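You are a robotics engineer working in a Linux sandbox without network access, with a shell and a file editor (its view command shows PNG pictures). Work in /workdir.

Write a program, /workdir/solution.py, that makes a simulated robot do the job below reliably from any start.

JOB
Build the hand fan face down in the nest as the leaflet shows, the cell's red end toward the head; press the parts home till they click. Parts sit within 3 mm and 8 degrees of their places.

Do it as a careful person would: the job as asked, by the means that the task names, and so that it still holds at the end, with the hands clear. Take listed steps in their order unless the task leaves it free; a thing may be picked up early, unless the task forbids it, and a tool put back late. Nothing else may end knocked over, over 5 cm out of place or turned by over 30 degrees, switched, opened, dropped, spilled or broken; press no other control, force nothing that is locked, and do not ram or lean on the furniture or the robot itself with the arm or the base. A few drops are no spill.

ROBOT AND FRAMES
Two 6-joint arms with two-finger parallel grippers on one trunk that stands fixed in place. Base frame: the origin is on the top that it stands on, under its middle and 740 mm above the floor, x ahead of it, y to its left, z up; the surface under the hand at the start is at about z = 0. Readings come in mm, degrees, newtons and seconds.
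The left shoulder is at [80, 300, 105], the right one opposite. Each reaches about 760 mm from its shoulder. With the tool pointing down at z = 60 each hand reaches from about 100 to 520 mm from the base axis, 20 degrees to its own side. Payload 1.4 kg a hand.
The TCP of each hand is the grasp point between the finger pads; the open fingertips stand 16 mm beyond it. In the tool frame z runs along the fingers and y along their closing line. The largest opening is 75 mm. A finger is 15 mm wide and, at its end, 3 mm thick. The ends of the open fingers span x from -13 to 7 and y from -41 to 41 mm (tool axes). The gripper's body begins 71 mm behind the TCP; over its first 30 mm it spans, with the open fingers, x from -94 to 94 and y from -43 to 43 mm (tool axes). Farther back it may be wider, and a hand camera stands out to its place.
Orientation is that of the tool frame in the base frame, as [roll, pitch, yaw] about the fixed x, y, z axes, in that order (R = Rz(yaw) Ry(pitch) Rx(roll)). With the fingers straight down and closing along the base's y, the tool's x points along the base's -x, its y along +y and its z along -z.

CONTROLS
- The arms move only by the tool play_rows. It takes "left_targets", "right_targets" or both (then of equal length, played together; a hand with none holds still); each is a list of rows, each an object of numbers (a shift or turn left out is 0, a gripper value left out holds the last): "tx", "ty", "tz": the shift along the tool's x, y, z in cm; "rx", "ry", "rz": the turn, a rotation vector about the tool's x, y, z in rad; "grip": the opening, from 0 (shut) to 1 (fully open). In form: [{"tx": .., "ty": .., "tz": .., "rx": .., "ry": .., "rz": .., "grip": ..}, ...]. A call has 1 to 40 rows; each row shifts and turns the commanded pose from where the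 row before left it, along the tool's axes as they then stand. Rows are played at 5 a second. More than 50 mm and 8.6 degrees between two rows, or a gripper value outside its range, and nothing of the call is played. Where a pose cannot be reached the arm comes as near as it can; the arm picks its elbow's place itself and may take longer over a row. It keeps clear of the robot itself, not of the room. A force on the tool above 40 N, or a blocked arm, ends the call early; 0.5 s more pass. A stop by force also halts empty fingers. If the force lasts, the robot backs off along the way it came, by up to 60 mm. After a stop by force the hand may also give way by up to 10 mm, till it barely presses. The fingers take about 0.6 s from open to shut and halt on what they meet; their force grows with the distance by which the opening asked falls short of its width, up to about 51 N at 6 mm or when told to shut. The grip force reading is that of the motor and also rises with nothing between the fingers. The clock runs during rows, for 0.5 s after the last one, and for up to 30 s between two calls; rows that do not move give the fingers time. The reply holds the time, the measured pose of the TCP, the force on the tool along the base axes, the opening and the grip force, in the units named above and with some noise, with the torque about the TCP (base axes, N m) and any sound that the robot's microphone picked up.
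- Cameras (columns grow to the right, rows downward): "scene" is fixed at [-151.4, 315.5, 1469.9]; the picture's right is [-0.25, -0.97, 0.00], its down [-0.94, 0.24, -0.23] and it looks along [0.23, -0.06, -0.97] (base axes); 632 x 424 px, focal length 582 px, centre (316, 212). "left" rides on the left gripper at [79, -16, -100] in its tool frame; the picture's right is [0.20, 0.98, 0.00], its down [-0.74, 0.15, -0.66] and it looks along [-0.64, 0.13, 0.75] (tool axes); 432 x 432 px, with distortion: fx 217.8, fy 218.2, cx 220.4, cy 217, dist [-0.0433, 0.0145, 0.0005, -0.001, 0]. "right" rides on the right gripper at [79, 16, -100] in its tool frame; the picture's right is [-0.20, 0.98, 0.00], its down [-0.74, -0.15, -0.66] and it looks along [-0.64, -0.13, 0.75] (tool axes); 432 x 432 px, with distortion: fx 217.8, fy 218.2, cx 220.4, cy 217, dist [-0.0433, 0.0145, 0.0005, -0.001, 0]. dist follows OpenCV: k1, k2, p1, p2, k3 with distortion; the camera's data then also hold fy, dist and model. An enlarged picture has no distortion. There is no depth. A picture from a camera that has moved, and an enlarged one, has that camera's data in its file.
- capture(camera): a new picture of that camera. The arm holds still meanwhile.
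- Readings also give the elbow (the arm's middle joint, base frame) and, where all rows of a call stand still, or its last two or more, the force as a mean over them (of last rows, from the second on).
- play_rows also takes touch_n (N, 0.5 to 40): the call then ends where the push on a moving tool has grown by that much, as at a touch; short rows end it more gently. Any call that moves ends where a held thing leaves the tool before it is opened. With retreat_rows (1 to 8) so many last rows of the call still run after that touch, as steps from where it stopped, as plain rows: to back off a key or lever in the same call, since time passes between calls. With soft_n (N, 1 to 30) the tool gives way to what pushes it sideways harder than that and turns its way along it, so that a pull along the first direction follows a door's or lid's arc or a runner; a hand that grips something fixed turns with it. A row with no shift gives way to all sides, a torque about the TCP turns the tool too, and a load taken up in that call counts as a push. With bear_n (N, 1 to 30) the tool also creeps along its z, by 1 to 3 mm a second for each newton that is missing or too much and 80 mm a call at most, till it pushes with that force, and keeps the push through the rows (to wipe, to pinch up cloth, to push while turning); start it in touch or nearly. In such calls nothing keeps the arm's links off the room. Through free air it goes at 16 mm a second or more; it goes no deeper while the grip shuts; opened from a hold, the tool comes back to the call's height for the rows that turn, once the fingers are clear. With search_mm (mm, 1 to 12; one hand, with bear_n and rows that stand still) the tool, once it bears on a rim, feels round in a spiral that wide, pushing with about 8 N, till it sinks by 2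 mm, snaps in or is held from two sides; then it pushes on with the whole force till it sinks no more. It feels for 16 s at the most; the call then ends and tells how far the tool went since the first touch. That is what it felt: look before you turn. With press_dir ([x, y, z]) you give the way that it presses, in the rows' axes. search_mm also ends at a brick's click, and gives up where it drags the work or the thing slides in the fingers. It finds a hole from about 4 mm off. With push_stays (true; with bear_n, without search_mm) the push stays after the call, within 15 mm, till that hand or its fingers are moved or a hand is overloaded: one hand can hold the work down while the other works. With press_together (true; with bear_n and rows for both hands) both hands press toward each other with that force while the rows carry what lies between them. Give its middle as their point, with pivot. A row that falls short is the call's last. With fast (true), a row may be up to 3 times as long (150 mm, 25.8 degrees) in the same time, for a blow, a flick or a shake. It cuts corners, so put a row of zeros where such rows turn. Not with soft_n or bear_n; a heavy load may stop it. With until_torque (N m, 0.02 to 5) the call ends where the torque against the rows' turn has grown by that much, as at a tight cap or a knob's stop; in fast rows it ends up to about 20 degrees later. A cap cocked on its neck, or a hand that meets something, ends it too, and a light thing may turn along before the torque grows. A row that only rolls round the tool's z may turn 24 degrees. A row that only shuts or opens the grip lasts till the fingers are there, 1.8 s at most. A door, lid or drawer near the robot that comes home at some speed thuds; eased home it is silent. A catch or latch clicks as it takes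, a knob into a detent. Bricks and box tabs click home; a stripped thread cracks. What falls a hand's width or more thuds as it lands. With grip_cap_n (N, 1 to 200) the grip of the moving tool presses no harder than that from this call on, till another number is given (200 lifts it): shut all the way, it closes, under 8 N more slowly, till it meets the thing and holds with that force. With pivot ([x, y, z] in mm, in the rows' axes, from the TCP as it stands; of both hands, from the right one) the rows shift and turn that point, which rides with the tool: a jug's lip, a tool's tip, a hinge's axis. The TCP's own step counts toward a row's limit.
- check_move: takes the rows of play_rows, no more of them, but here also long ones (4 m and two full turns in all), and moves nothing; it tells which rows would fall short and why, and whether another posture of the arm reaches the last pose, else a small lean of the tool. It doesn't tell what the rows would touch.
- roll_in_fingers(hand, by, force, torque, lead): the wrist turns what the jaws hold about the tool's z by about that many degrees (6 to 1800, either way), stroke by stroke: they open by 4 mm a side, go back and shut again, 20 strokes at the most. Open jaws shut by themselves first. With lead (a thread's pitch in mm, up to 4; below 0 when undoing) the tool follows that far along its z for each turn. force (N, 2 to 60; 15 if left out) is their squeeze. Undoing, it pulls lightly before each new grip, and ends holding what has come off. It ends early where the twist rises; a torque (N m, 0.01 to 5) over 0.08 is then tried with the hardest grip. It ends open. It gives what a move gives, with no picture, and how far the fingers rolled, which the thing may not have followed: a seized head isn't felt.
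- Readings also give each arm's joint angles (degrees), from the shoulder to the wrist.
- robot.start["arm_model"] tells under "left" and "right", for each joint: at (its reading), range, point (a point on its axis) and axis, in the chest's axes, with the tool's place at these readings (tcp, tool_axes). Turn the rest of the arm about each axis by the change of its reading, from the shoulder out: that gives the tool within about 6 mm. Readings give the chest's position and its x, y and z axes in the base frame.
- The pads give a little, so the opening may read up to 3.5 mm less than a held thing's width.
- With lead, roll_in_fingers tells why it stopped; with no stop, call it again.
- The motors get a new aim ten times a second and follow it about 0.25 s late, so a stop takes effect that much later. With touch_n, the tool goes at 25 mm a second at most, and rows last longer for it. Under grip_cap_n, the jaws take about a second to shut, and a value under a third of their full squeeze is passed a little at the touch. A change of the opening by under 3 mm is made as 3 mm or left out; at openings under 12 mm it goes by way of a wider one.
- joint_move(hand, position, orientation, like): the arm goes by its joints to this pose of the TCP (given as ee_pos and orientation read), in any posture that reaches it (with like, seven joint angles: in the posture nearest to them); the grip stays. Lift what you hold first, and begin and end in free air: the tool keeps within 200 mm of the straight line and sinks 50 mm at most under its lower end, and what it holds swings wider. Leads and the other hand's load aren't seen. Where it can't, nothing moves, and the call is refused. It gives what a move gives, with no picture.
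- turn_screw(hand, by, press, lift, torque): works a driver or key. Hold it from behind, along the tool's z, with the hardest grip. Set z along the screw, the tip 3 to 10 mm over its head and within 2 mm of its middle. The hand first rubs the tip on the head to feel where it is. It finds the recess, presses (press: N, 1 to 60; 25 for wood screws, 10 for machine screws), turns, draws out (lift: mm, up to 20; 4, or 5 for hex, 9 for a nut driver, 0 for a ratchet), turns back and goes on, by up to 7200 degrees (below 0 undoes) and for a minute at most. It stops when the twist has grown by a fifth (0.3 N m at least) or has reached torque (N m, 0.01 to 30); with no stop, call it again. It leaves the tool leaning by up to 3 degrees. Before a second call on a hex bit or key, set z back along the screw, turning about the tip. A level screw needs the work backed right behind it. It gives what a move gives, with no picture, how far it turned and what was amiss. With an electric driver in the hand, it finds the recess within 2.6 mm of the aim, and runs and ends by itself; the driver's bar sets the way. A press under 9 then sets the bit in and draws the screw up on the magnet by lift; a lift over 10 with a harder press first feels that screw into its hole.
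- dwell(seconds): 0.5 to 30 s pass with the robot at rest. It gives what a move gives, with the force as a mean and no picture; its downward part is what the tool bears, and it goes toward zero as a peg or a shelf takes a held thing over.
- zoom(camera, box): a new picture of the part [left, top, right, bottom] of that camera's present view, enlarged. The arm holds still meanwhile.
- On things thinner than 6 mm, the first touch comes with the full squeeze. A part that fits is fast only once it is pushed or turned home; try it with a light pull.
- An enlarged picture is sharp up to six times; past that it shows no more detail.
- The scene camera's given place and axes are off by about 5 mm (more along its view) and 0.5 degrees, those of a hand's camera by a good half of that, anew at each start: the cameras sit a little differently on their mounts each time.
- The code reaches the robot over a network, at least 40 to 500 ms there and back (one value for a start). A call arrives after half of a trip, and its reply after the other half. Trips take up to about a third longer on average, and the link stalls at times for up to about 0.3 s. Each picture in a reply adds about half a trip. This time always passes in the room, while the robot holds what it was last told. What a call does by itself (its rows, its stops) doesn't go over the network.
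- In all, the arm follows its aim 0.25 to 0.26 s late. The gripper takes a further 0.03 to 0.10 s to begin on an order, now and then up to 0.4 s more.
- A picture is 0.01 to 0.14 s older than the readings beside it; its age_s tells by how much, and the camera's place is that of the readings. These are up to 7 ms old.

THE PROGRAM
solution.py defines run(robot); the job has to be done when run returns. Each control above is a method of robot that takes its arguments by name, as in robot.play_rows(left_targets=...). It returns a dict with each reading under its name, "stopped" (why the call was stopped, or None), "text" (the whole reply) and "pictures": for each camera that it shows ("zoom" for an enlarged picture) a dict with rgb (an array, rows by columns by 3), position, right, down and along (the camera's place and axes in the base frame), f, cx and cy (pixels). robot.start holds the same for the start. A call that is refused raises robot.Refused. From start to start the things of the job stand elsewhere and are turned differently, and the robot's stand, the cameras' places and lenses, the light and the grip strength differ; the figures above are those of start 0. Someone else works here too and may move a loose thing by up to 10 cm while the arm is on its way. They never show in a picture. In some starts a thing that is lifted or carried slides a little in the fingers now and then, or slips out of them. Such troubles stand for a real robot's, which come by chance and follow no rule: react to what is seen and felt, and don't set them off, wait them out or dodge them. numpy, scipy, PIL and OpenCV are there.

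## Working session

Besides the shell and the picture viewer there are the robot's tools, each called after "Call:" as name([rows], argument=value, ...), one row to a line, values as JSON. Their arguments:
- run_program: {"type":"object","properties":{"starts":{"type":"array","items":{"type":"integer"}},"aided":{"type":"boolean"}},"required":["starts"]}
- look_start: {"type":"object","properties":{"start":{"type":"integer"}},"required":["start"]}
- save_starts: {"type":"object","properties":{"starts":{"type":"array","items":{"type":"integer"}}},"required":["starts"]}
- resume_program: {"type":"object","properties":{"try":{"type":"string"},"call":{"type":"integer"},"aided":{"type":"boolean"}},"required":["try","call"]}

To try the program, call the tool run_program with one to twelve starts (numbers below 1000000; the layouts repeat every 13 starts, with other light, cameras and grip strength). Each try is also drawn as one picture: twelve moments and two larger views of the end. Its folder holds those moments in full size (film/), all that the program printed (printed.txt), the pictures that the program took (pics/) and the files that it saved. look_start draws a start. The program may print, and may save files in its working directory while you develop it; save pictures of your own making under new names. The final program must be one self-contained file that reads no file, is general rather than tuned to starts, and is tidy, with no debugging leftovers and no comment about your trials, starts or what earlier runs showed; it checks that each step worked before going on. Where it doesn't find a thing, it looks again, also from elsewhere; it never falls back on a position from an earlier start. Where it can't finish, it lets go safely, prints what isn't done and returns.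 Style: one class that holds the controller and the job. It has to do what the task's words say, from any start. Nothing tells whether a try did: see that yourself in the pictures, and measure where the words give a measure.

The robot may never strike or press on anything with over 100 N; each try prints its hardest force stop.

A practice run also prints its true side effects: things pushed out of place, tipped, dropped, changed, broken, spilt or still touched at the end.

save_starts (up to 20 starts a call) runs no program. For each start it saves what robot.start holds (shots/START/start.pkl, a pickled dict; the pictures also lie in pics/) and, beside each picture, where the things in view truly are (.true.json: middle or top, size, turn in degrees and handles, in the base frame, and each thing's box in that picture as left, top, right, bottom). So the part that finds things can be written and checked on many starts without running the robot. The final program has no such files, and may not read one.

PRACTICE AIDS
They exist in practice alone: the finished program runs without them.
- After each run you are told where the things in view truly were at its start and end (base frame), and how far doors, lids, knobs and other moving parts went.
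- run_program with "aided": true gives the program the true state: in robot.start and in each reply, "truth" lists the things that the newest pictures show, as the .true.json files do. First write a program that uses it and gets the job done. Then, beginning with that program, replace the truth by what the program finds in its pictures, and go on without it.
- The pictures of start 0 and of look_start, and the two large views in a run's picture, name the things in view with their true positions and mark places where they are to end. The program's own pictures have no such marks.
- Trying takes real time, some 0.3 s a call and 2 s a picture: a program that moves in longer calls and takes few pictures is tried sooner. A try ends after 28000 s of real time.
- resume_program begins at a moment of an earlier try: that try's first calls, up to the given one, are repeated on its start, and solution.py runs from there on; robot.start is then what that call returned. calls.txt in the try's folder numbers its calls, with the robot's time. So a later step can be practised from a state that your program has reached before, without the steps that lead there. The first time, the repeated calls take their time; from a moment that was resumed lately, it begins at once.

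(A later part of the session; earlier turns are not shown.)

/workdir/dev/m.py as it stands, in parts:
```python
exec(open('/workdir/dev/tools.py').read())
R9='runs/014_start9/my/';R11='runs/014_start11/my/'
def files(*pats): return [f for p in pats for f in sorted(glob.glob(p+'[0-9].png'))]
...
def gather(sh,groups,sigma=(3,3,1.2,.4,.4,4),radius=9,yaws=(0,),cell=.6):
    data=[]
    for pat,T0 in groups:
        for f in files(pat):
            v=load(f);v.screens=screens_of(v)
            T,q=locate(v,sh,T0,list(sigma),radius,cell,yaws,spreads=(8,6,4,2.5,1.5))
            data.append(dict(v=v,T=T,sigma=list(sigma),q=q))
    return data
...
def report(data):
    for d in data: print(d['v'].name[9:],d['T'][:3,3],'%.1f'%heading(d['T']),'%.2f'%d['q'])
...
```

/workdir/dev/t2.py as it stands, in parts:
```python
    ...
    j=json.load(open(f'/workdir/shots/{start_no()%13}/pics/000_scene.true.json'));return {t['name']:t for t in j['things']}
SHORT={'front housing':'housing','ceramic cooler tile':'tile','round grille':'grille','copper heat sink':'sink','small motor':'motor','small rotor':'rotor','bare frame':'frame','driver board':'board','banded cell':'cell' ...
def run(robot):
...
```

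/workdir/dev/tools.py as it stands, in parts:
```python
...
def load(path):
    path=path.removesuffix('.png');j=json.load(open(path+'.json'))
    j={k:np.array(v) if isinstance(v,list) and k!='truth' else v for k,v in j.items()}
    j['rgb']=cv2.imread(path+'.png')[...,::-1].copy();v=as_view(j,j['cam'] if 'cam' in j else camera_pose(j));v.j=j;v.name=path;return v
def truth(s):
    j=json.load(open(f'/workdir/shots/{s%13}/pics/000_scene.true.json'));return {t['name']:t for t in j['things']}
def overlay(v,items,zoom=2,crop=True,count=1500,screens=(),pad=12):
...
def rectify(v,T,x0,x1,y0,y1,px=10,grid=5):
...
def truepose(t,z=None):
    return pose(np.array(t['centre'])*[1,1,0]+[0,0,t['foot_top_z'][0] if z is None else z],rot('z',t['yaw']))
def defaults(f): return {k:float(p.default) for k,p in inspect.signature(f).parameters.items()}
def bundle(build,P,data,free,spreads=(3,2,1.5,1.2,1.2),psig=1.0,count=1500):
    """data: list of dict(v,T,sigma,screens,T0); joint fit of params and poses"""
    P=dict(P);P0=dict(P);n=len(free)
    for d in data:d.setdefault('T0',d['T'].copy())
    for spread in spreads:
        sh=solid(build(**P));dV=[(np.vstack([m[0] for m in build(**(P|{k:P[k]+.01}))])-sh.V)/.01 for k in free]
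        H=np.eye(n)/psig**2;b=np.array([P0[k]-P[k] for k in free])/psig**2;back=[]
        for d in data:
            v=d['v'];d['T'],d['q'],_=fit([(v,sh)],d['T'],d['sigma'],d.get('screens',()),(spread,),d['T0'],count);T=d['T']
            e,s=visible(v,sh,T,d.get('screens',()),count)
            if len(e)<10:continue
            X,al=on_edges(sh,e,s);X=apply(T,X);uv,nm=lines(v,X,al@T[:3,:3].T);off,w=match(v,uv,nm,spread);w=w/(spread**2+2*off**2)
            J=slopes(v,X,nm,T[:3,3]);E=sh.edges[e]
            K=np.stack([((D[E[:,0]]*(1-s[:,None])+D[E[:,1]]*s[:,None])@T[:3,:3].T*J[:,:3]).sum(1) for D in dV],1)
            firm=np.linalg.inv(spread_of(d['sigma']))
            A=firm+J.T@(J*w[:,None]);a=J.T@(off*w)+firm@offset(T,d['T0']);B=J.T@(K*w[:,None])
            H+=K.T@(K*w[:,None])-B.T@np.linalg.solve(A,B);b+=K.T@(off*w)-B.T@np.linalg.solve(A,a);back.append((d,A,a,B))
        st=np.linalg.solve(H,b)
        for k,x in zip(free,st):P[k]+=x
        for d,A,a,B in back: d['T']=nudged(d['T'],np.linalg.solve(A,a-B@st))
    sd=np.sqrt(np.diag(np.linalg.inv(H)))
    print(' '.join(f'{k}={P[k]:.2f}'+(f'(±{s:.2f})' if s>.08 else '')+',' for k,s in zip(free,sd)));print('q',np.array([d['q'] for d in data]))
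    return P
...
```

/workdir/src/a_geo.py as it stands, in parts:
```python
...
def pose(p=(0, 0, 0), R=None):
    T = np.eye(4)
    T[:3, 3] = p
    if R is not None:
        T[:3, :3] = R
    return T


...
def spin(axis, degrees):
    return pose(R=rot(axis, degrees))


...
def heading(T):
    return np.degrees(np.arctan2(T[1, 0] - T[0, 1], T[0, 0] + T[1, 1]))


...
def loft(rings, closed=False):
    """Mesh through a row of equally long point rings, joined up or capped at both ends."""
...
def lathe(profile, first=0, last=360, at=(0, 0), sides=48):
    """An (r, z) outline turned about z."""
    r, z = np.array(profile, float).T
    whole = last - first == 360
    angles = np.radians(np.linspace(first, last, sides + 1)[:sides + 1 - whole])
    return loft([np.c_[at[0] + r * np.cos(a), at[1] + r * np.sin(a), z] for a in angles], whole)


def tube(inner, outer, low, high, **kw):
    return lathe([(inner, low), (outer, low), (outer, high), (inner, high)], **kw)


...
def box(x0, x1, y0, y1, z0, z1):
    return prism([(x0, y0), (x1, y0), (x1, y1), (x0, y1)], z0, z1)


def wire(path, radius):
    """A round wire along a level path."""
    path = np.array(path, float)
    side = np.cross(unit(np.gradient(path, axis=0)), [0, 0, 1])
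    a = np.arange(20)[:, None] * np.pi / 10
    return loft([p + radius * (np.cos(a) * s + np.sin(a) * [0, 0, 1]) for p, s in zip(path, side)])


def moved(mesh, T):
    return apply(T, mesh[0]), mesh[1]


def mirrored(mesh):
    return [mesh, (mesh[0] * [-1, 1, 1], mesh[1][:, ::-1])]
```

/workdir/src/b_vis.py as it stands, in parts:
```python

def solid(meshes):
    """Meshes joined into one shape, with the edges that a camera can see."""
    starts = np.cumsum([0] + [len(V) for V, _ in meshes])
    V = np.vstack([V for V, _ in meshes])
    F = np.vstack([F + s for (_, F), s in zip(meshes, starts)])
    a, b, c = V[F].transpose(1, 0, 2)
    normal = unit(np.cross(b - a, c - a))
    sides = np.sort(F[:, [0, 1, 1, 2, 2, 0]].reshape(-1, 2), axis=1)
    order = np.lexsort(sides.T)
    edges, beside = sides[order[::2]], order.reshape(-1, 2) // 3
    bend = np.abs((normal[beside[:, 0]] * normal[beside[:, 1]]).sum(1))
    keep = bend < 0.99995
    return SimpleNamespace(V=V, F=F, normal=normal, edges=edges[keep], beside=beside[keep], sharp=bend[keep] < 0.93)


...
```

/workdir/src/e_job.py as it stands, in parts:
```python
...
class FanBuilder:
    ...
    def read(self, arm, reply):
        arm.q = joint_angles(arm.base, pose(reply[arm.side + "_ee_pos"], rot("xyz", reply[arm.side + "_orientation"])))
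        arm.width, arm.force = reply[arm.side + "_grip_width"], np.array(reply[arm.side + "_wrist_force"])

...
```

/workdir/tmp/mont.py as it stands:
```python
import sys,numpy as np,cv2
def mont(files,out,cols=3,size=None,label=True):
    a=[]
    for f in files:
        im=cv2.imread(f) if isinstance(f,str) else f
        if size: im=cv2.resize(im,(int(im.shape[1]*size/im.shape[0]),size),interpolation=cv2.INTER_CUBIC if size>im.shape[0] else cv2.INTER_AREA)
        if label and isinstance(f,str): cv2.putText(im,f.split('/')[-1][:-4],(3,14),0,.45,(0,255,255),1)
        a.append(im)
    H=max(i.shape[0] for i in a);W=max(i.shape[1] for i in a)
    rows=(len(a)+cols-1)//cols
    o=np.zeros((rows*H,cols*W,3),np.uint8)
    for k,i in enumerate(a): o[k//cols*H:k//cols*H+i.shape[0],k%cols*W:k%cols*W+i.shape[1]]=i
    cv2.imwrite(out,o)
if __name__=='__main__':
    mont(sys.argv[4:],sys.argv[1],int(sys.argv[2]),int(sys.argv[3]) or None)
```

View /workdir/tmp/a.png

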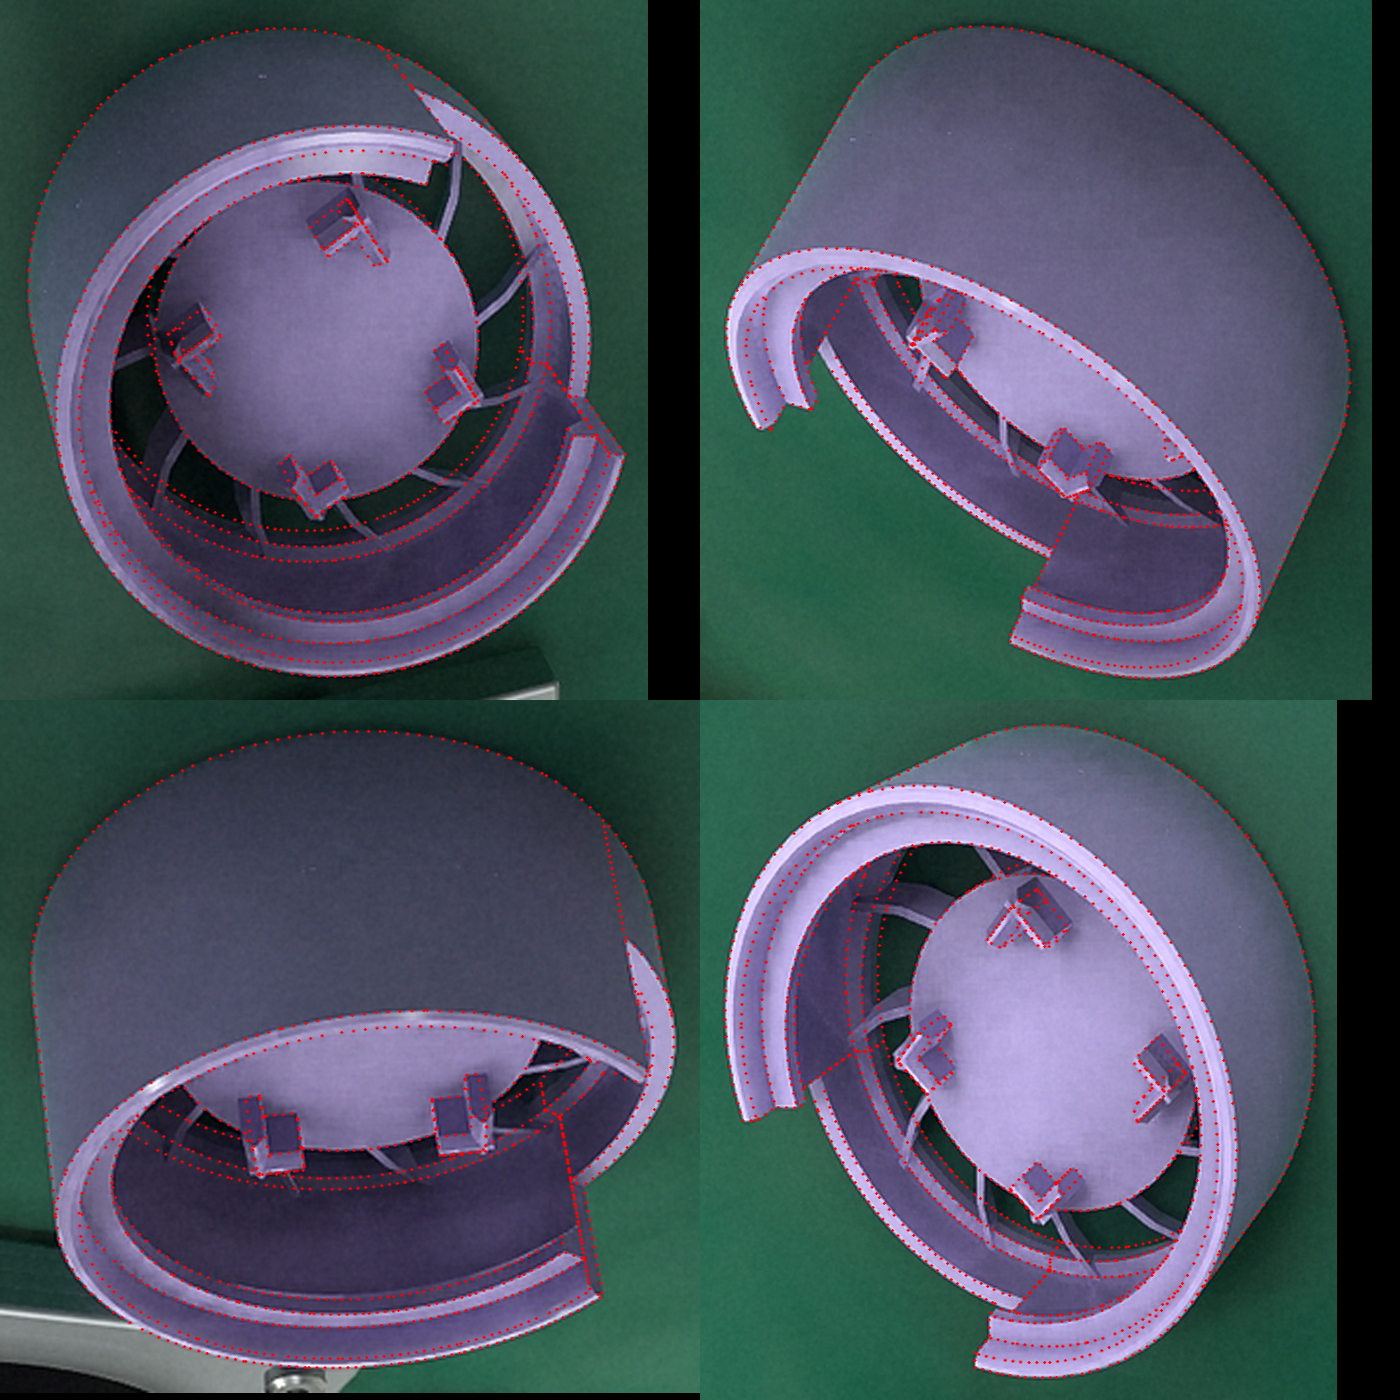

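```bash
cd /workdir && cat >> dev/m.py <<'E'
def sink(X=10,hb=1.8,H=9,ri=7.7,rt=8.4,hc=8.2,ro=9.3,hf=1.8,f0=4.3,df=2.1,t=.4):
    f=[box(-X,-r,y-t,y+t,hb,H) for y in f0+df*np.arange(3) for r in[np.sqrt(max(9.0**2-y*y,1))]]
    return [box(-X,X,-X,X,0,hb),lathe([(ri,hf),(ro,hf),(ro,H),(rt,H),(ri,hc)],sides=32)]+[moved(m,spin('z',90*k)) for a in f for m in mirrored(a) for k in range(4)]
def rotor(rh=8.6,hh=14.5,rt=7.6,H=17,R=19.5,z0=1,z1=11.5,span=66,t=.5,ph=0,sw=0,rb=8.6):
    def blade(a0):
        rings=[]
        for s in np.linspace(0,1,7):
            z=z0+(z1-z0)*s;a=np.radians(a0+ph+span*s)
            rings.append([(r*np.cos(a+np.radians(d)),r*np.sin(a+np.radians(d)),z+e) for r,d,e in((rh-.3,sw,-t),(R,0,-t),(R,0,t),(rh-.3,sw,t))])
        return loft(rings)
    return [lathe([(.01,0),(rb,0),(rh,hh),(rt,H),(.01,H)],sides=32)]+[blade(72*k) for k in range(5)]
def grille(R=27,ri=24.6,h=3.6,rk=7,hk=12,rt=6.2,H=13):
    return [tube(ri,R,0,h),lathe([(.01,0),(rk,0),(rk,hk),(rt,H),(.01,H)],sides=32)]
E
cat > tmp/f2.py <<'E'
exec(open('dev/m.py').read())
t9,t11=truth(9),truth(11);out=[]
def go(build,name,key,fix,groups=None,yaws=(0,),P=None,n=3,**kw):
    P=defaults(build)|(P or {})
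    groups=groups or [(R+key,truepose(t[name])) for R,t in((R9,t9),(R11,t11)) if name in t and files(R+key)]
    D=gather(solid(build(**P)),groups,yaws=yaws,**kw);D=[d for d in D if d['q']>.2]
    P=bundle(build,P,D,[k for k in P if k not in fix],(5,4,3,2,1.5,1.2,1.2),psig=1.);print(key,'z',np.array([d['T'][2,3] for d in D]))
    sh=solid(build(**P));out.extend(overlay(d['v'],[(sh,d['T'])],420,count=900) for d in D[:n]);return D
if __name__=='__main__':
    go(sink,'copper heat sink','sink',['X'],n=4)
    go(ring,'trim ring','ring',['R','hb'],n=2)
    go(clamp,'cell clamp','clamp',[],n=2)
    go(cell,'banded cell','cell',[],n=2)
    go(grille,'round grille','grille',[],n=2)
    m=t9['small motor'];T=pose([*m['centre'][:2],7.5])@spin('z',m['yaw'])
    D=go(motor,'','motor',[],[(R9+'motor',T@spin('x',90)@pose([0,0,-10.5]))],yaws=range(0,360,15),n=4)
    for d in D:print(d['T'][:3,2],d['T'][:3,3],d['q'])
    mont(out,'tmp/a.png',4)
E
time python3 tmp/f2.py
```

```text
hb=1.87, H=9.01, ri=7.93, rt=8.47, hc=7.65, ro=9.38, hf=1.96, f0=4.35, df=2.00, t=0.36,
q [0.36 0.3  0.31 0.29 0.29 0.26]
sink z [-0.81  0.1  -2.29 -0.95 -2.16 -0.15]
H=11.50, ri=24.30, rt=27.14, hc=9.40,
q [0.4  0.43 0.26 0.45 0.44 0.29 0.36 0.42 0.45 0.45 0.35 0.4 ]
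ring z [-2.13  1.1   1.9  -0.06  0.49 -1.   -1.58  1.67  2.55  2.24  2.2   1.95]
X=12.51, Y=7.13, H=11.37, xi=9.92, hi=10.41,
q [0.72 0.56 0.64 0.67 0.64 0.63 0.78 0.62 0.58 0.6  0.71 0.56]
clamp z [-0.13  1.9   1.56  1.63  1.22  0.8  -2.07 -0.22 -0.06 -0.13 -1.5  -1.7 ]
R=9.01, y0=-32.27(±0.50), y1=31.19(±0.48), yb=20.27(±0.48), c=0.81,
q [0.73 0.64 0.71 0.74 0.72 0.73 0.74 0.68 0.74 0.69 0.68 0.72]
cell z [ 4.86  3.1   3.18  2.95  2.96  3.18  1.37  0.87  0.49  0.77 -0.17  0.32]
R=27.14(±0.08), ri=25.01, h=2.84, rk=7.01, hk=10.75, rt=6.07, H=11.67,
q [0.71 0.71 0.72 0.7  0.71 0.72 0.67 0.67 0.37 0.37 0.38 0.34]
grille z [ 2.03  2.21  1.73  2.52  1.73  1.46  5.57  5.03 -2.62  1.16  0.38  0.36]
R=7.47, hc=2.39, H=13.06, c=0.60, ct=0.00, rs=0.89, Hs=20.69(±0.10),
q [0.58 0.56 0.58 0.57 0.55 0.6 ]
motor z [10.41  9.51 10.4  10.14 10.3   9.82]
[ 0.89 -0.45 -0.02] [215.56 501.14  10.41] 0.5812635535689231
[ 0.9  -0.44 -0.02] [214.74 502.73   9.51] 0.5634567487332067
[ 0.89 -0.46 -0.01] [217.52 500.7   10.4 ] 0.5789704309908
[ 0.9  -0.44 -0.02] [213.98 503.99  10.14] 0.5749039016935993
[ 0.9  -0.44 -0.01] [218.99 502.32  10.3 ] 0.553181441398747
[ 0.9  -0.44 -0.02] [216.69 501.45   9.82] 0.6014844728761665
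real	0m12.864s
user	0m22.488s
sys	0m1.325s
```

View /workdir/tmp/a.png

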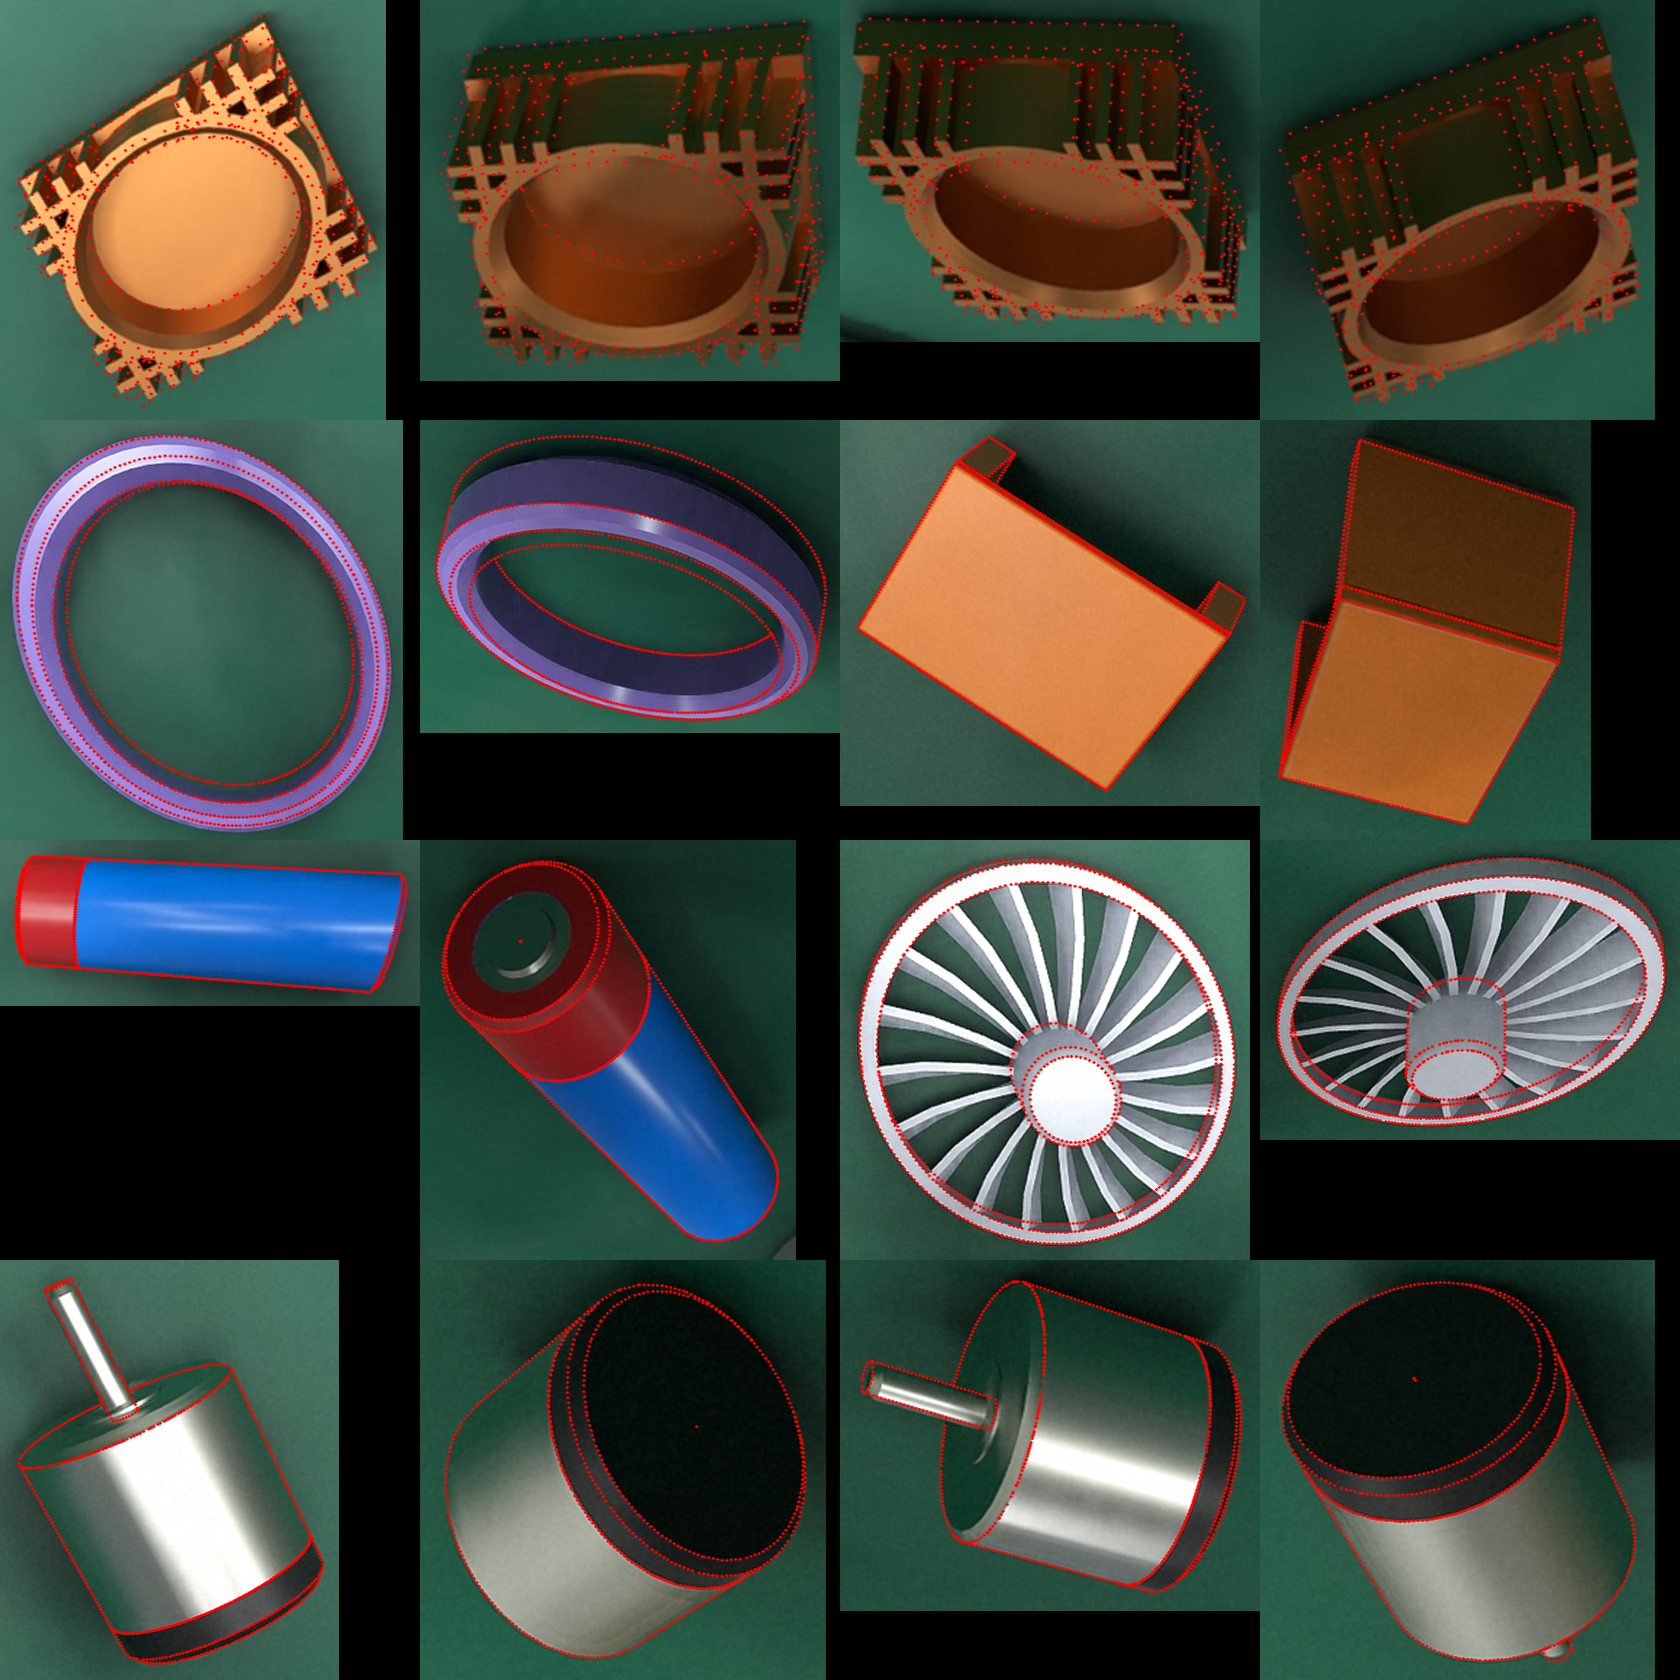

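```bash
cd /workdir && cat >> dev/m.py <<'E'
def ring(R=29.5,H=11,ri=23.4,rt=27.14,hc=9.1,hb=3,rb=27):
    return [lathe([(ri,0),(rb,0),(rb,hb),(R,hb),(R,hc),(rt,H),(ri,H)])]
def grille(R=27,ri=24.9,h0=1.2,h=4,rk=7,hk=12,rt=6.05,H=13):
    return [tube(ri,R,h0,h),lathe([(.01,h-.5),(rk,h-.5),(rk,hk),(rt,H),(.01,H)],sides=32)]
def sink0(X=10,hb=2,H=9,ri=7.7,rt=8.4,hc=8.1,ro=9.3,hf=2):
    return [box(-X,X,-X,X,0,hb),lathe([(ri,hf),(ro,hf),(ro,H),(rt,H),(ri,hc)],sides=32)]
def board0(X=13,Y=11,h=1.6,c=5.5,H=10,cx=0,cy=0):
    return [box(-X,X,-Y,Y,0,h),box(cx-c,cx+c,cy-c,cy+c,h,H)]
def loop(X=13.9,r=1.5,y1=16.5,yc=-1,Y=14,z=2,py=14.5,px=8.5,pr=1.1,pz=2):
    a=np.linspace(np.pi,2*np.pi,21)
    path=[(-X,y1,z),(-X,yc+.01,z)]+[(X*np.cos(t),yc+Y*np.sin(t),z) for t in a[1:-1]]+[(X,yc+.01,z),(X,y1,z)]
    return [wire(path,r),*mirrored(wire([(px,py,pz),(X-r,py,pz)],pr))]
E
cat > tmp/f3.py <<'E'
exec(open('tmp/f2.py').read().split("if __name__")[0])
go(ring,'trim ring','ring',['R','H'],n=2,sigma=(3,3,2.5,.4,.4,4))
go(grille,'round grille','grille',['R','H'],n=0,sigma=(3,3,3,.4,.4,4))
D=go(sink0,'copper heat sink','sink',['X','H'],n=2,yaws=range(-9,10,3));report(D)
out.append(cv2.resize(rectify(D[0]['v'],D[0]['T']@pose([0,0,9]),-12,12,-12,12,24,2),(560,560)))
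D=go(board0,'driver board','board',[],n=1,sigma=(3,3,2,.4,.4,4));report(D)
out.append(rectify(D[0]['v'],D[0]['T']@pose([0,0,1.6]),-14,14,-14,14,20,2))
D=go(loop,'wire loop','loop',['z'],n=3,sigma=(3,3,2,1,1,4));report(D)
out.append(rectify(D[0]['v'],D[0]['T']@pose([0,0,2]),-20,20,-20,20,14,4))
t=t11['small rotor'];v=load(R11+'rotor0')
mont(out,'tmp/a.png',4,430)
E
time python3 tmp/f3.py
```

```text
ri=23.82, rt=26.68, hc=9.21, hb=3.04, rb=26.42,
q [0.44 0.49 0.48 0.51 0.51 0.46 0.34 0.48 0.5  0.44 0.44 0.47]
ring z [ 0.68  1.48 -0.41  0.25  0.84  0.63  1.13  1.92  2.89  1.13  2.47  2.07]
ri=24.87, h0=1.42, h=4.22, rk=6.98, hk=11.97, rt=6.04,
q [0.71 0.71 0.72 0.7  0.72 0.73 0.68 0.39 0.44 0.38 0.44 0.68]
grille z [1.38 1.32 0.88 1.59 0.83 0.74 4.91 2.21 3.76 0.12 3.23 4.7 ]
hb=2.36, ri=7.85, rt=8.63, hc=7.92, ro=9.61, hf=2.56,
q [0.63 0.37 0.36 0.41 0.45 0.36]
sink z [-1.64 -0.44 -1.7  -0.79 -1.88 -0.24]
start11/my/sink0 [248.47 264.36  -1.64] -55.8 0.63
start11/my/sink1 [249.33 264.36  -0.44] -61.6 0.37
start11/my/sink2 [248.27 265.94  -1.7 ] -66.7 0.36
start11/my/sink3 [248.57 262.01  -0.79] -55.9 0.41
start11/my/sink4 [248.24 262.29  -1.88] -56.0 0.45
start11/my/sink5 [249.34 265.35  -0.24] -52.3 0.36
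X=13.11, Y=11.08, h=1.05, c=5.76, H=9.35, cx=-0.09, cy=-0.11,
q [0.69 0.55 0.48 0.55 0.55 0.53 0.66 0.54 0.55 0.56 0.62 0.5 ]
board z [10.   12.23 13.03 12.29 11.72 12.   10.62 13.1  11.63 12.96 11.62 12.17]
start9/my/board0 [230.33 334.86  10.  ] -86.7 0.69
start9/my/board1 [230.78 333.02  12.23] -86.9 0.55
start9/my/board2 [232.17 334.61  13.03] -86.7 0.48
start9/my/board3 [228.49 336.11  12.29] -86.5 0.55
start9/my/board4 [231.89 334.43  11.72] -86.5 0.55
start9/my/board5 [232.53 333.69  12.  ] -86.8 0.53
start11/my/board0 [190.85 379.52  10.62] -88.4 0.66
start11/my/board1 [187.73 383.22  13.1 ] -88.0 0.54
start11/my/board2 [189.29 381.92  11.63] -87.9 0.55
start11/my/board3 [188.02 378.7   12.96] -88.3 0.56
start11/my/board4 [189.72 382.11  11.62] -88.7 0.62
start11/my/board5 [187.82 382.82  12.17] -87.7 0.50
X=14.04(±0.09), r=1.21, y1=16.14(±0.53), yc=-1.22(±0.52), Y=13.05(±0.10), py=14.99(±0.53), px=9.21, pr=0.97, pz=1.80,
q [0.51 0.62 0.55 0.43 0.53 0.5 ]
loop z [ 7.8   7.83 10.43 13.33  9.51 12.27]
start9/my/loop0 [232.27 283.23   7.8 ] -86.4 0.51
start9/my/loop1 [237.53 288.29   7.83] -90.0 0.62
start9/my/loop2 [228.72 288.81  10.43] -85.5 0.55
start9/my/loop3 [232.31 282.81  13.33] -88.1 0.43
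start9/my/loop4 [228.76 279.5    9.51] -87.6 0.53
start9/my/loop5 [232.89 284.85  12.27] -86.8 0.50
real	0m12.041s
user	0m19.925s
sys	0m1.098s
```

View /workdir/tmp/a.png

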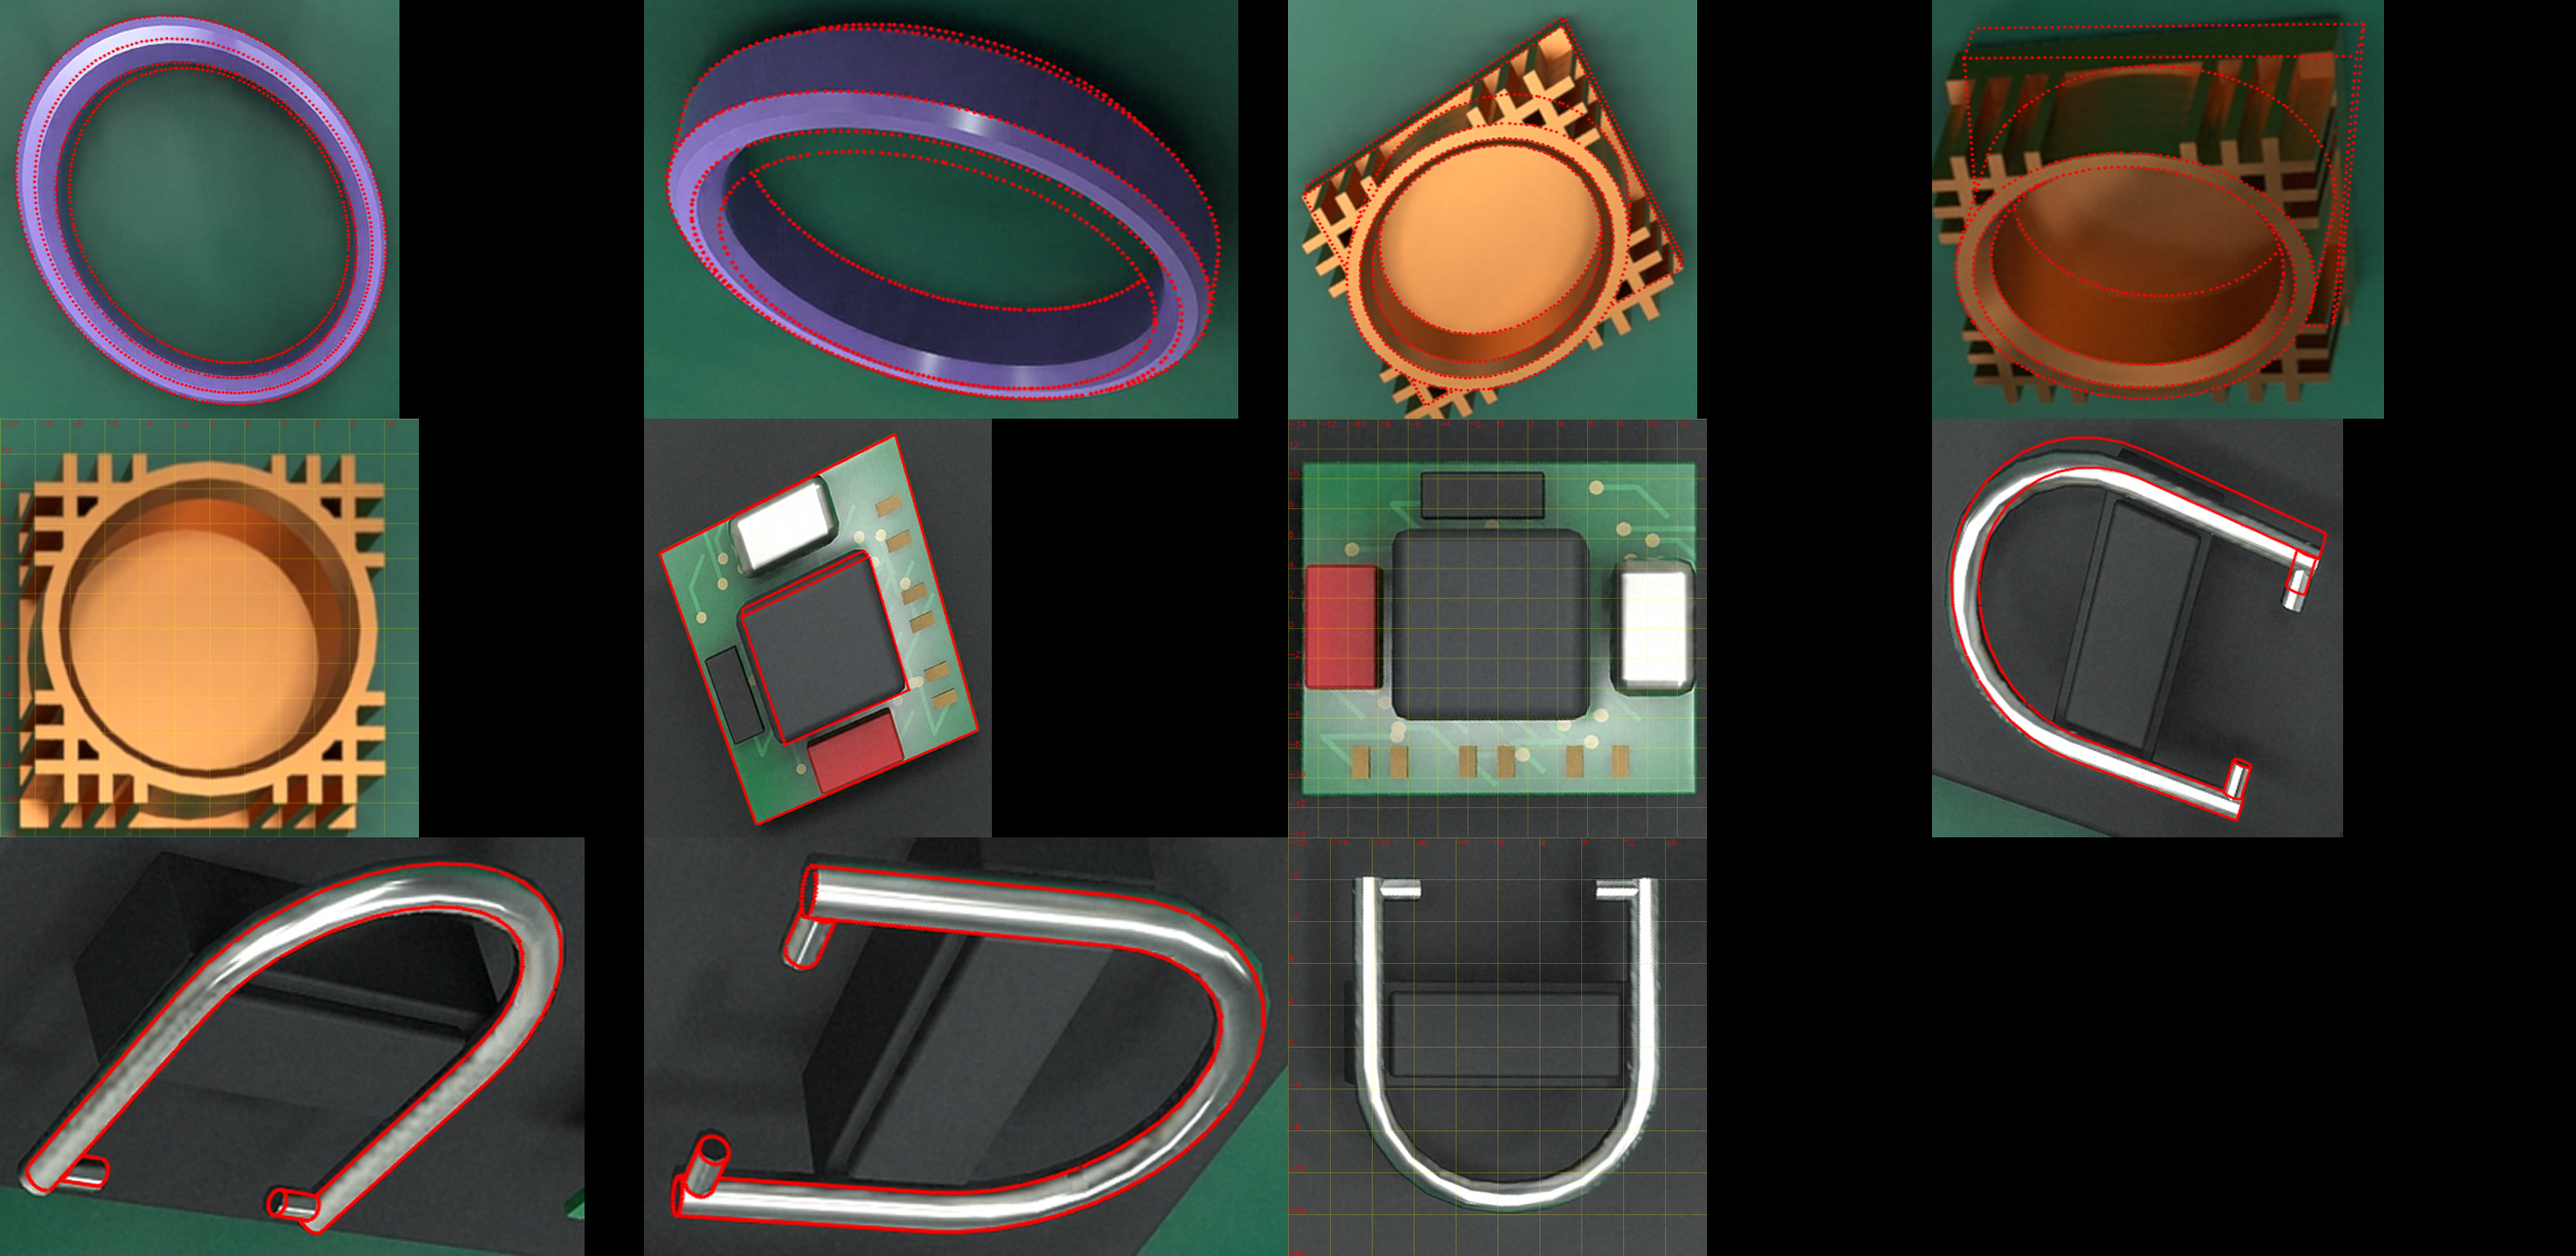

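```bash
cd /workdir && python3 - <<'E'
import re
s=open('src/b_vis.py').read()
s=s.replace('''def solid(meshes):
    """Meshes joined into one shape, with the edges that a camera can see."""
    starts = np.cumsum([0] + [len(V) for V, _ in meshes])
''','''def solid(meshes, plain=()):
    """Meshes joined into one shape, with the edges that a camera can see; those of plain meshes are left out."""
    marked, meshes = len(meshes), [*meshes, *plain]
    starts = np.cumsum([0] + [len(V) for V, _ in meshes])
''').replace("keep = bend < 0.99995","keep = (bend < 0.99995) & (edges[:, 0] < starts[marked])")
open('src/b_vis.py','w').write(s)
s=open('dev/tools.py').read()
s=s.replace("def defaults(","_solid=solid\ndef solid(m,plain=()): return _solid(*m) if isinstance(m,tuple) else _solid(m,plain)\ndef defaults(")
s=s.replace("np.vstack([m[0] for m in build(**(P|{k:P[k]+.01}))])","solid(build(**(P|{k:P[k]+.01}))).V")
open('dev/tools.py','w').write(s)
E
cat >> dev/m.py <<'E'
def ring(R=29.5,H=11,ri=25,rt=27.5,hc=9.2,hb=3,rb=27):
    return [lathe([(ri,0),(rb,0),(rb,hb),(R,hb),(R,hc),(rt,H),(ri,H)])]
def sink(X=10,hb=2.2,H=9,ri=7.85,rt=8.6,hc=7.95,ro=9.6,hf=2.5,t=.4):
    f=[moved(m,spin('z',90*k)) for y,r in((4,8.6),(6,7.4),(8,5.2)) for m in mirrored(box(r,X,y-t,y+t,H-.05,H)) for k in range(4)]
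    return [box(-X,X,-X,X,0,hb),lathe([(ri,hf),(rt,hf),(ro,H-.05),(ro,H),(rt,H),(ri,hc)],sides=32)]+f,[tube(8,9.55,hb,H-.1,sides=16)]
def board(X=13,Y=11,h=1.1,c=5.9,H=9.7,r0=8.2,r1=12.6,ry=4,rh=4.5,c0=7.4,c1=12.6,cy=4.4,ch=4.3,k0=-5,k1=3,l0=7.3,l1=10.3,kh=2.3):
    return [box(-X,X,-Y,Y,0,h),box(-c,c,-c,c,h,H),box(-r1,-r0,-ry,ry,h,rh),box(c0,c1,-cy,cy,h,ch),box(k0,k1,l0,l1,h,kh)]
def pallet(X=75,Y=28,h=5):
    return [box(-X,X,-Y,Y,0,h)]
E
cat > tmp/f3.py <<'E'
exec(open('tmp/f2.py').read().split("if __name__")[0])
go(ring,'trim ring','ring',['R','H'],n=2,sigma=(3,3,2.5,.4,.4,4))
D=go(sink,'copper heat sink','sink',['X','H'],n=2,yaws=range(-9,10,3));print([round(heading(d['T']),1) for d in D])
D=go(board,'driver board','board',['X'],n=3,sigma=(3,3,2,.4,.4,4))
D=go(pallet,'parts pallet','pallet',['X'],n=1,sigma=(3,3,2,.4,.4,4),cell=1.5)
for sp in(66,-66):D=go(rotor,'small rotor','rotor',['ph','H'],n=4,yaws=range(0,72,5),P=dict(span=sp));print([round(heading(d['T'])%72,1) for d in D])
mont(out,'tmp/a.png',4)
E
time python3 tmp/f3.py
```

```text
ri=25.58, rt=27.69, hc=8.62, hb=2.55, rb=26.93,
q [0.45 0.5  0.5  0.51 0.51 0.45 0.4  0.47 0.51 0.5  0.45 0.45]
ring z [1.21 1.36 1.38 0.39 0.76 1.2  1.38 2.16 2.91 2.72 3.06 2.37]
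hb=2.95, ri=7.86, rt=8.66, hc=7.95, ro=9.65, hf=2.99, t=0.40,
q [0.64 0.53 0.53 0.55 0.49 0.55]
sink z [-1.57 -0.89 -1.91 -0.97 -1.28 -0.58]
[np.float64(-55.7), np.float64(-55.9), np.float64(-55.8), np.float64(-56.0), np.float64(-56.1), np.float64(-55.5)]
Y=10.97, h=1.05, c=5.81, H=9.20, r0=7.66, r1=12.17, ry=3.96, rh=4.46, c0=7.64, c1=12.50, cy=4.23, ch=3.90, k0=-5.01, k1=3.03, l0=7.19, l1=10.16, kh=2.48,
q [0.66 0.58 0.52 0.55 0.58 0.54 0.63 0.56 0.55 0.58 0.61 0.56]
board z [11.44 12.66 13.68 13.14 12.61 12.81 12.02 14.15 12.09 13.46 13.02 11.95]
Y=28.06, h=5.01,
q [0.72 0.59 0.58 0.74 0.5  0.58]
pallet z [-0.67 -2.23 -0.99 -0.26 -2.1  -0.24]
rh=8.39, hh=16.01(±0.27), rt=8.06, R=19.36(±0.09), z0=1.88(±0.10), z1=12.61, span=67.52(±0.11), t=0.30, sw=-1.84(±0.20), rb=8.77,
q [0.3  0.31 0.32 0.27 0.32 0.32]
rotor z [-2.85 -1.23  0.26 -1.53 -1.84 -0.27]
[np.float64(46.1), np.float64(46.5), np.float64(47.3), np.float64(45.8), np.float64(45.7), np.float64(47.7)]
rh=8.14(±0.18), hh=14.52(±0.99), rt=8.24, R=19.18(±0.17), z0=2.29(±0.44), z1=11.77(±0.31), span=-66.15(±0.27), t=0.59(±0.24), sw=-0.22(±0.43), rb=8.87(±0.17),
q [0.2]
rotor z [-2.65]
[np.float64(58.6)]
real	0m11.478s
user	0m18.701s
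sys	0m0.554s
```

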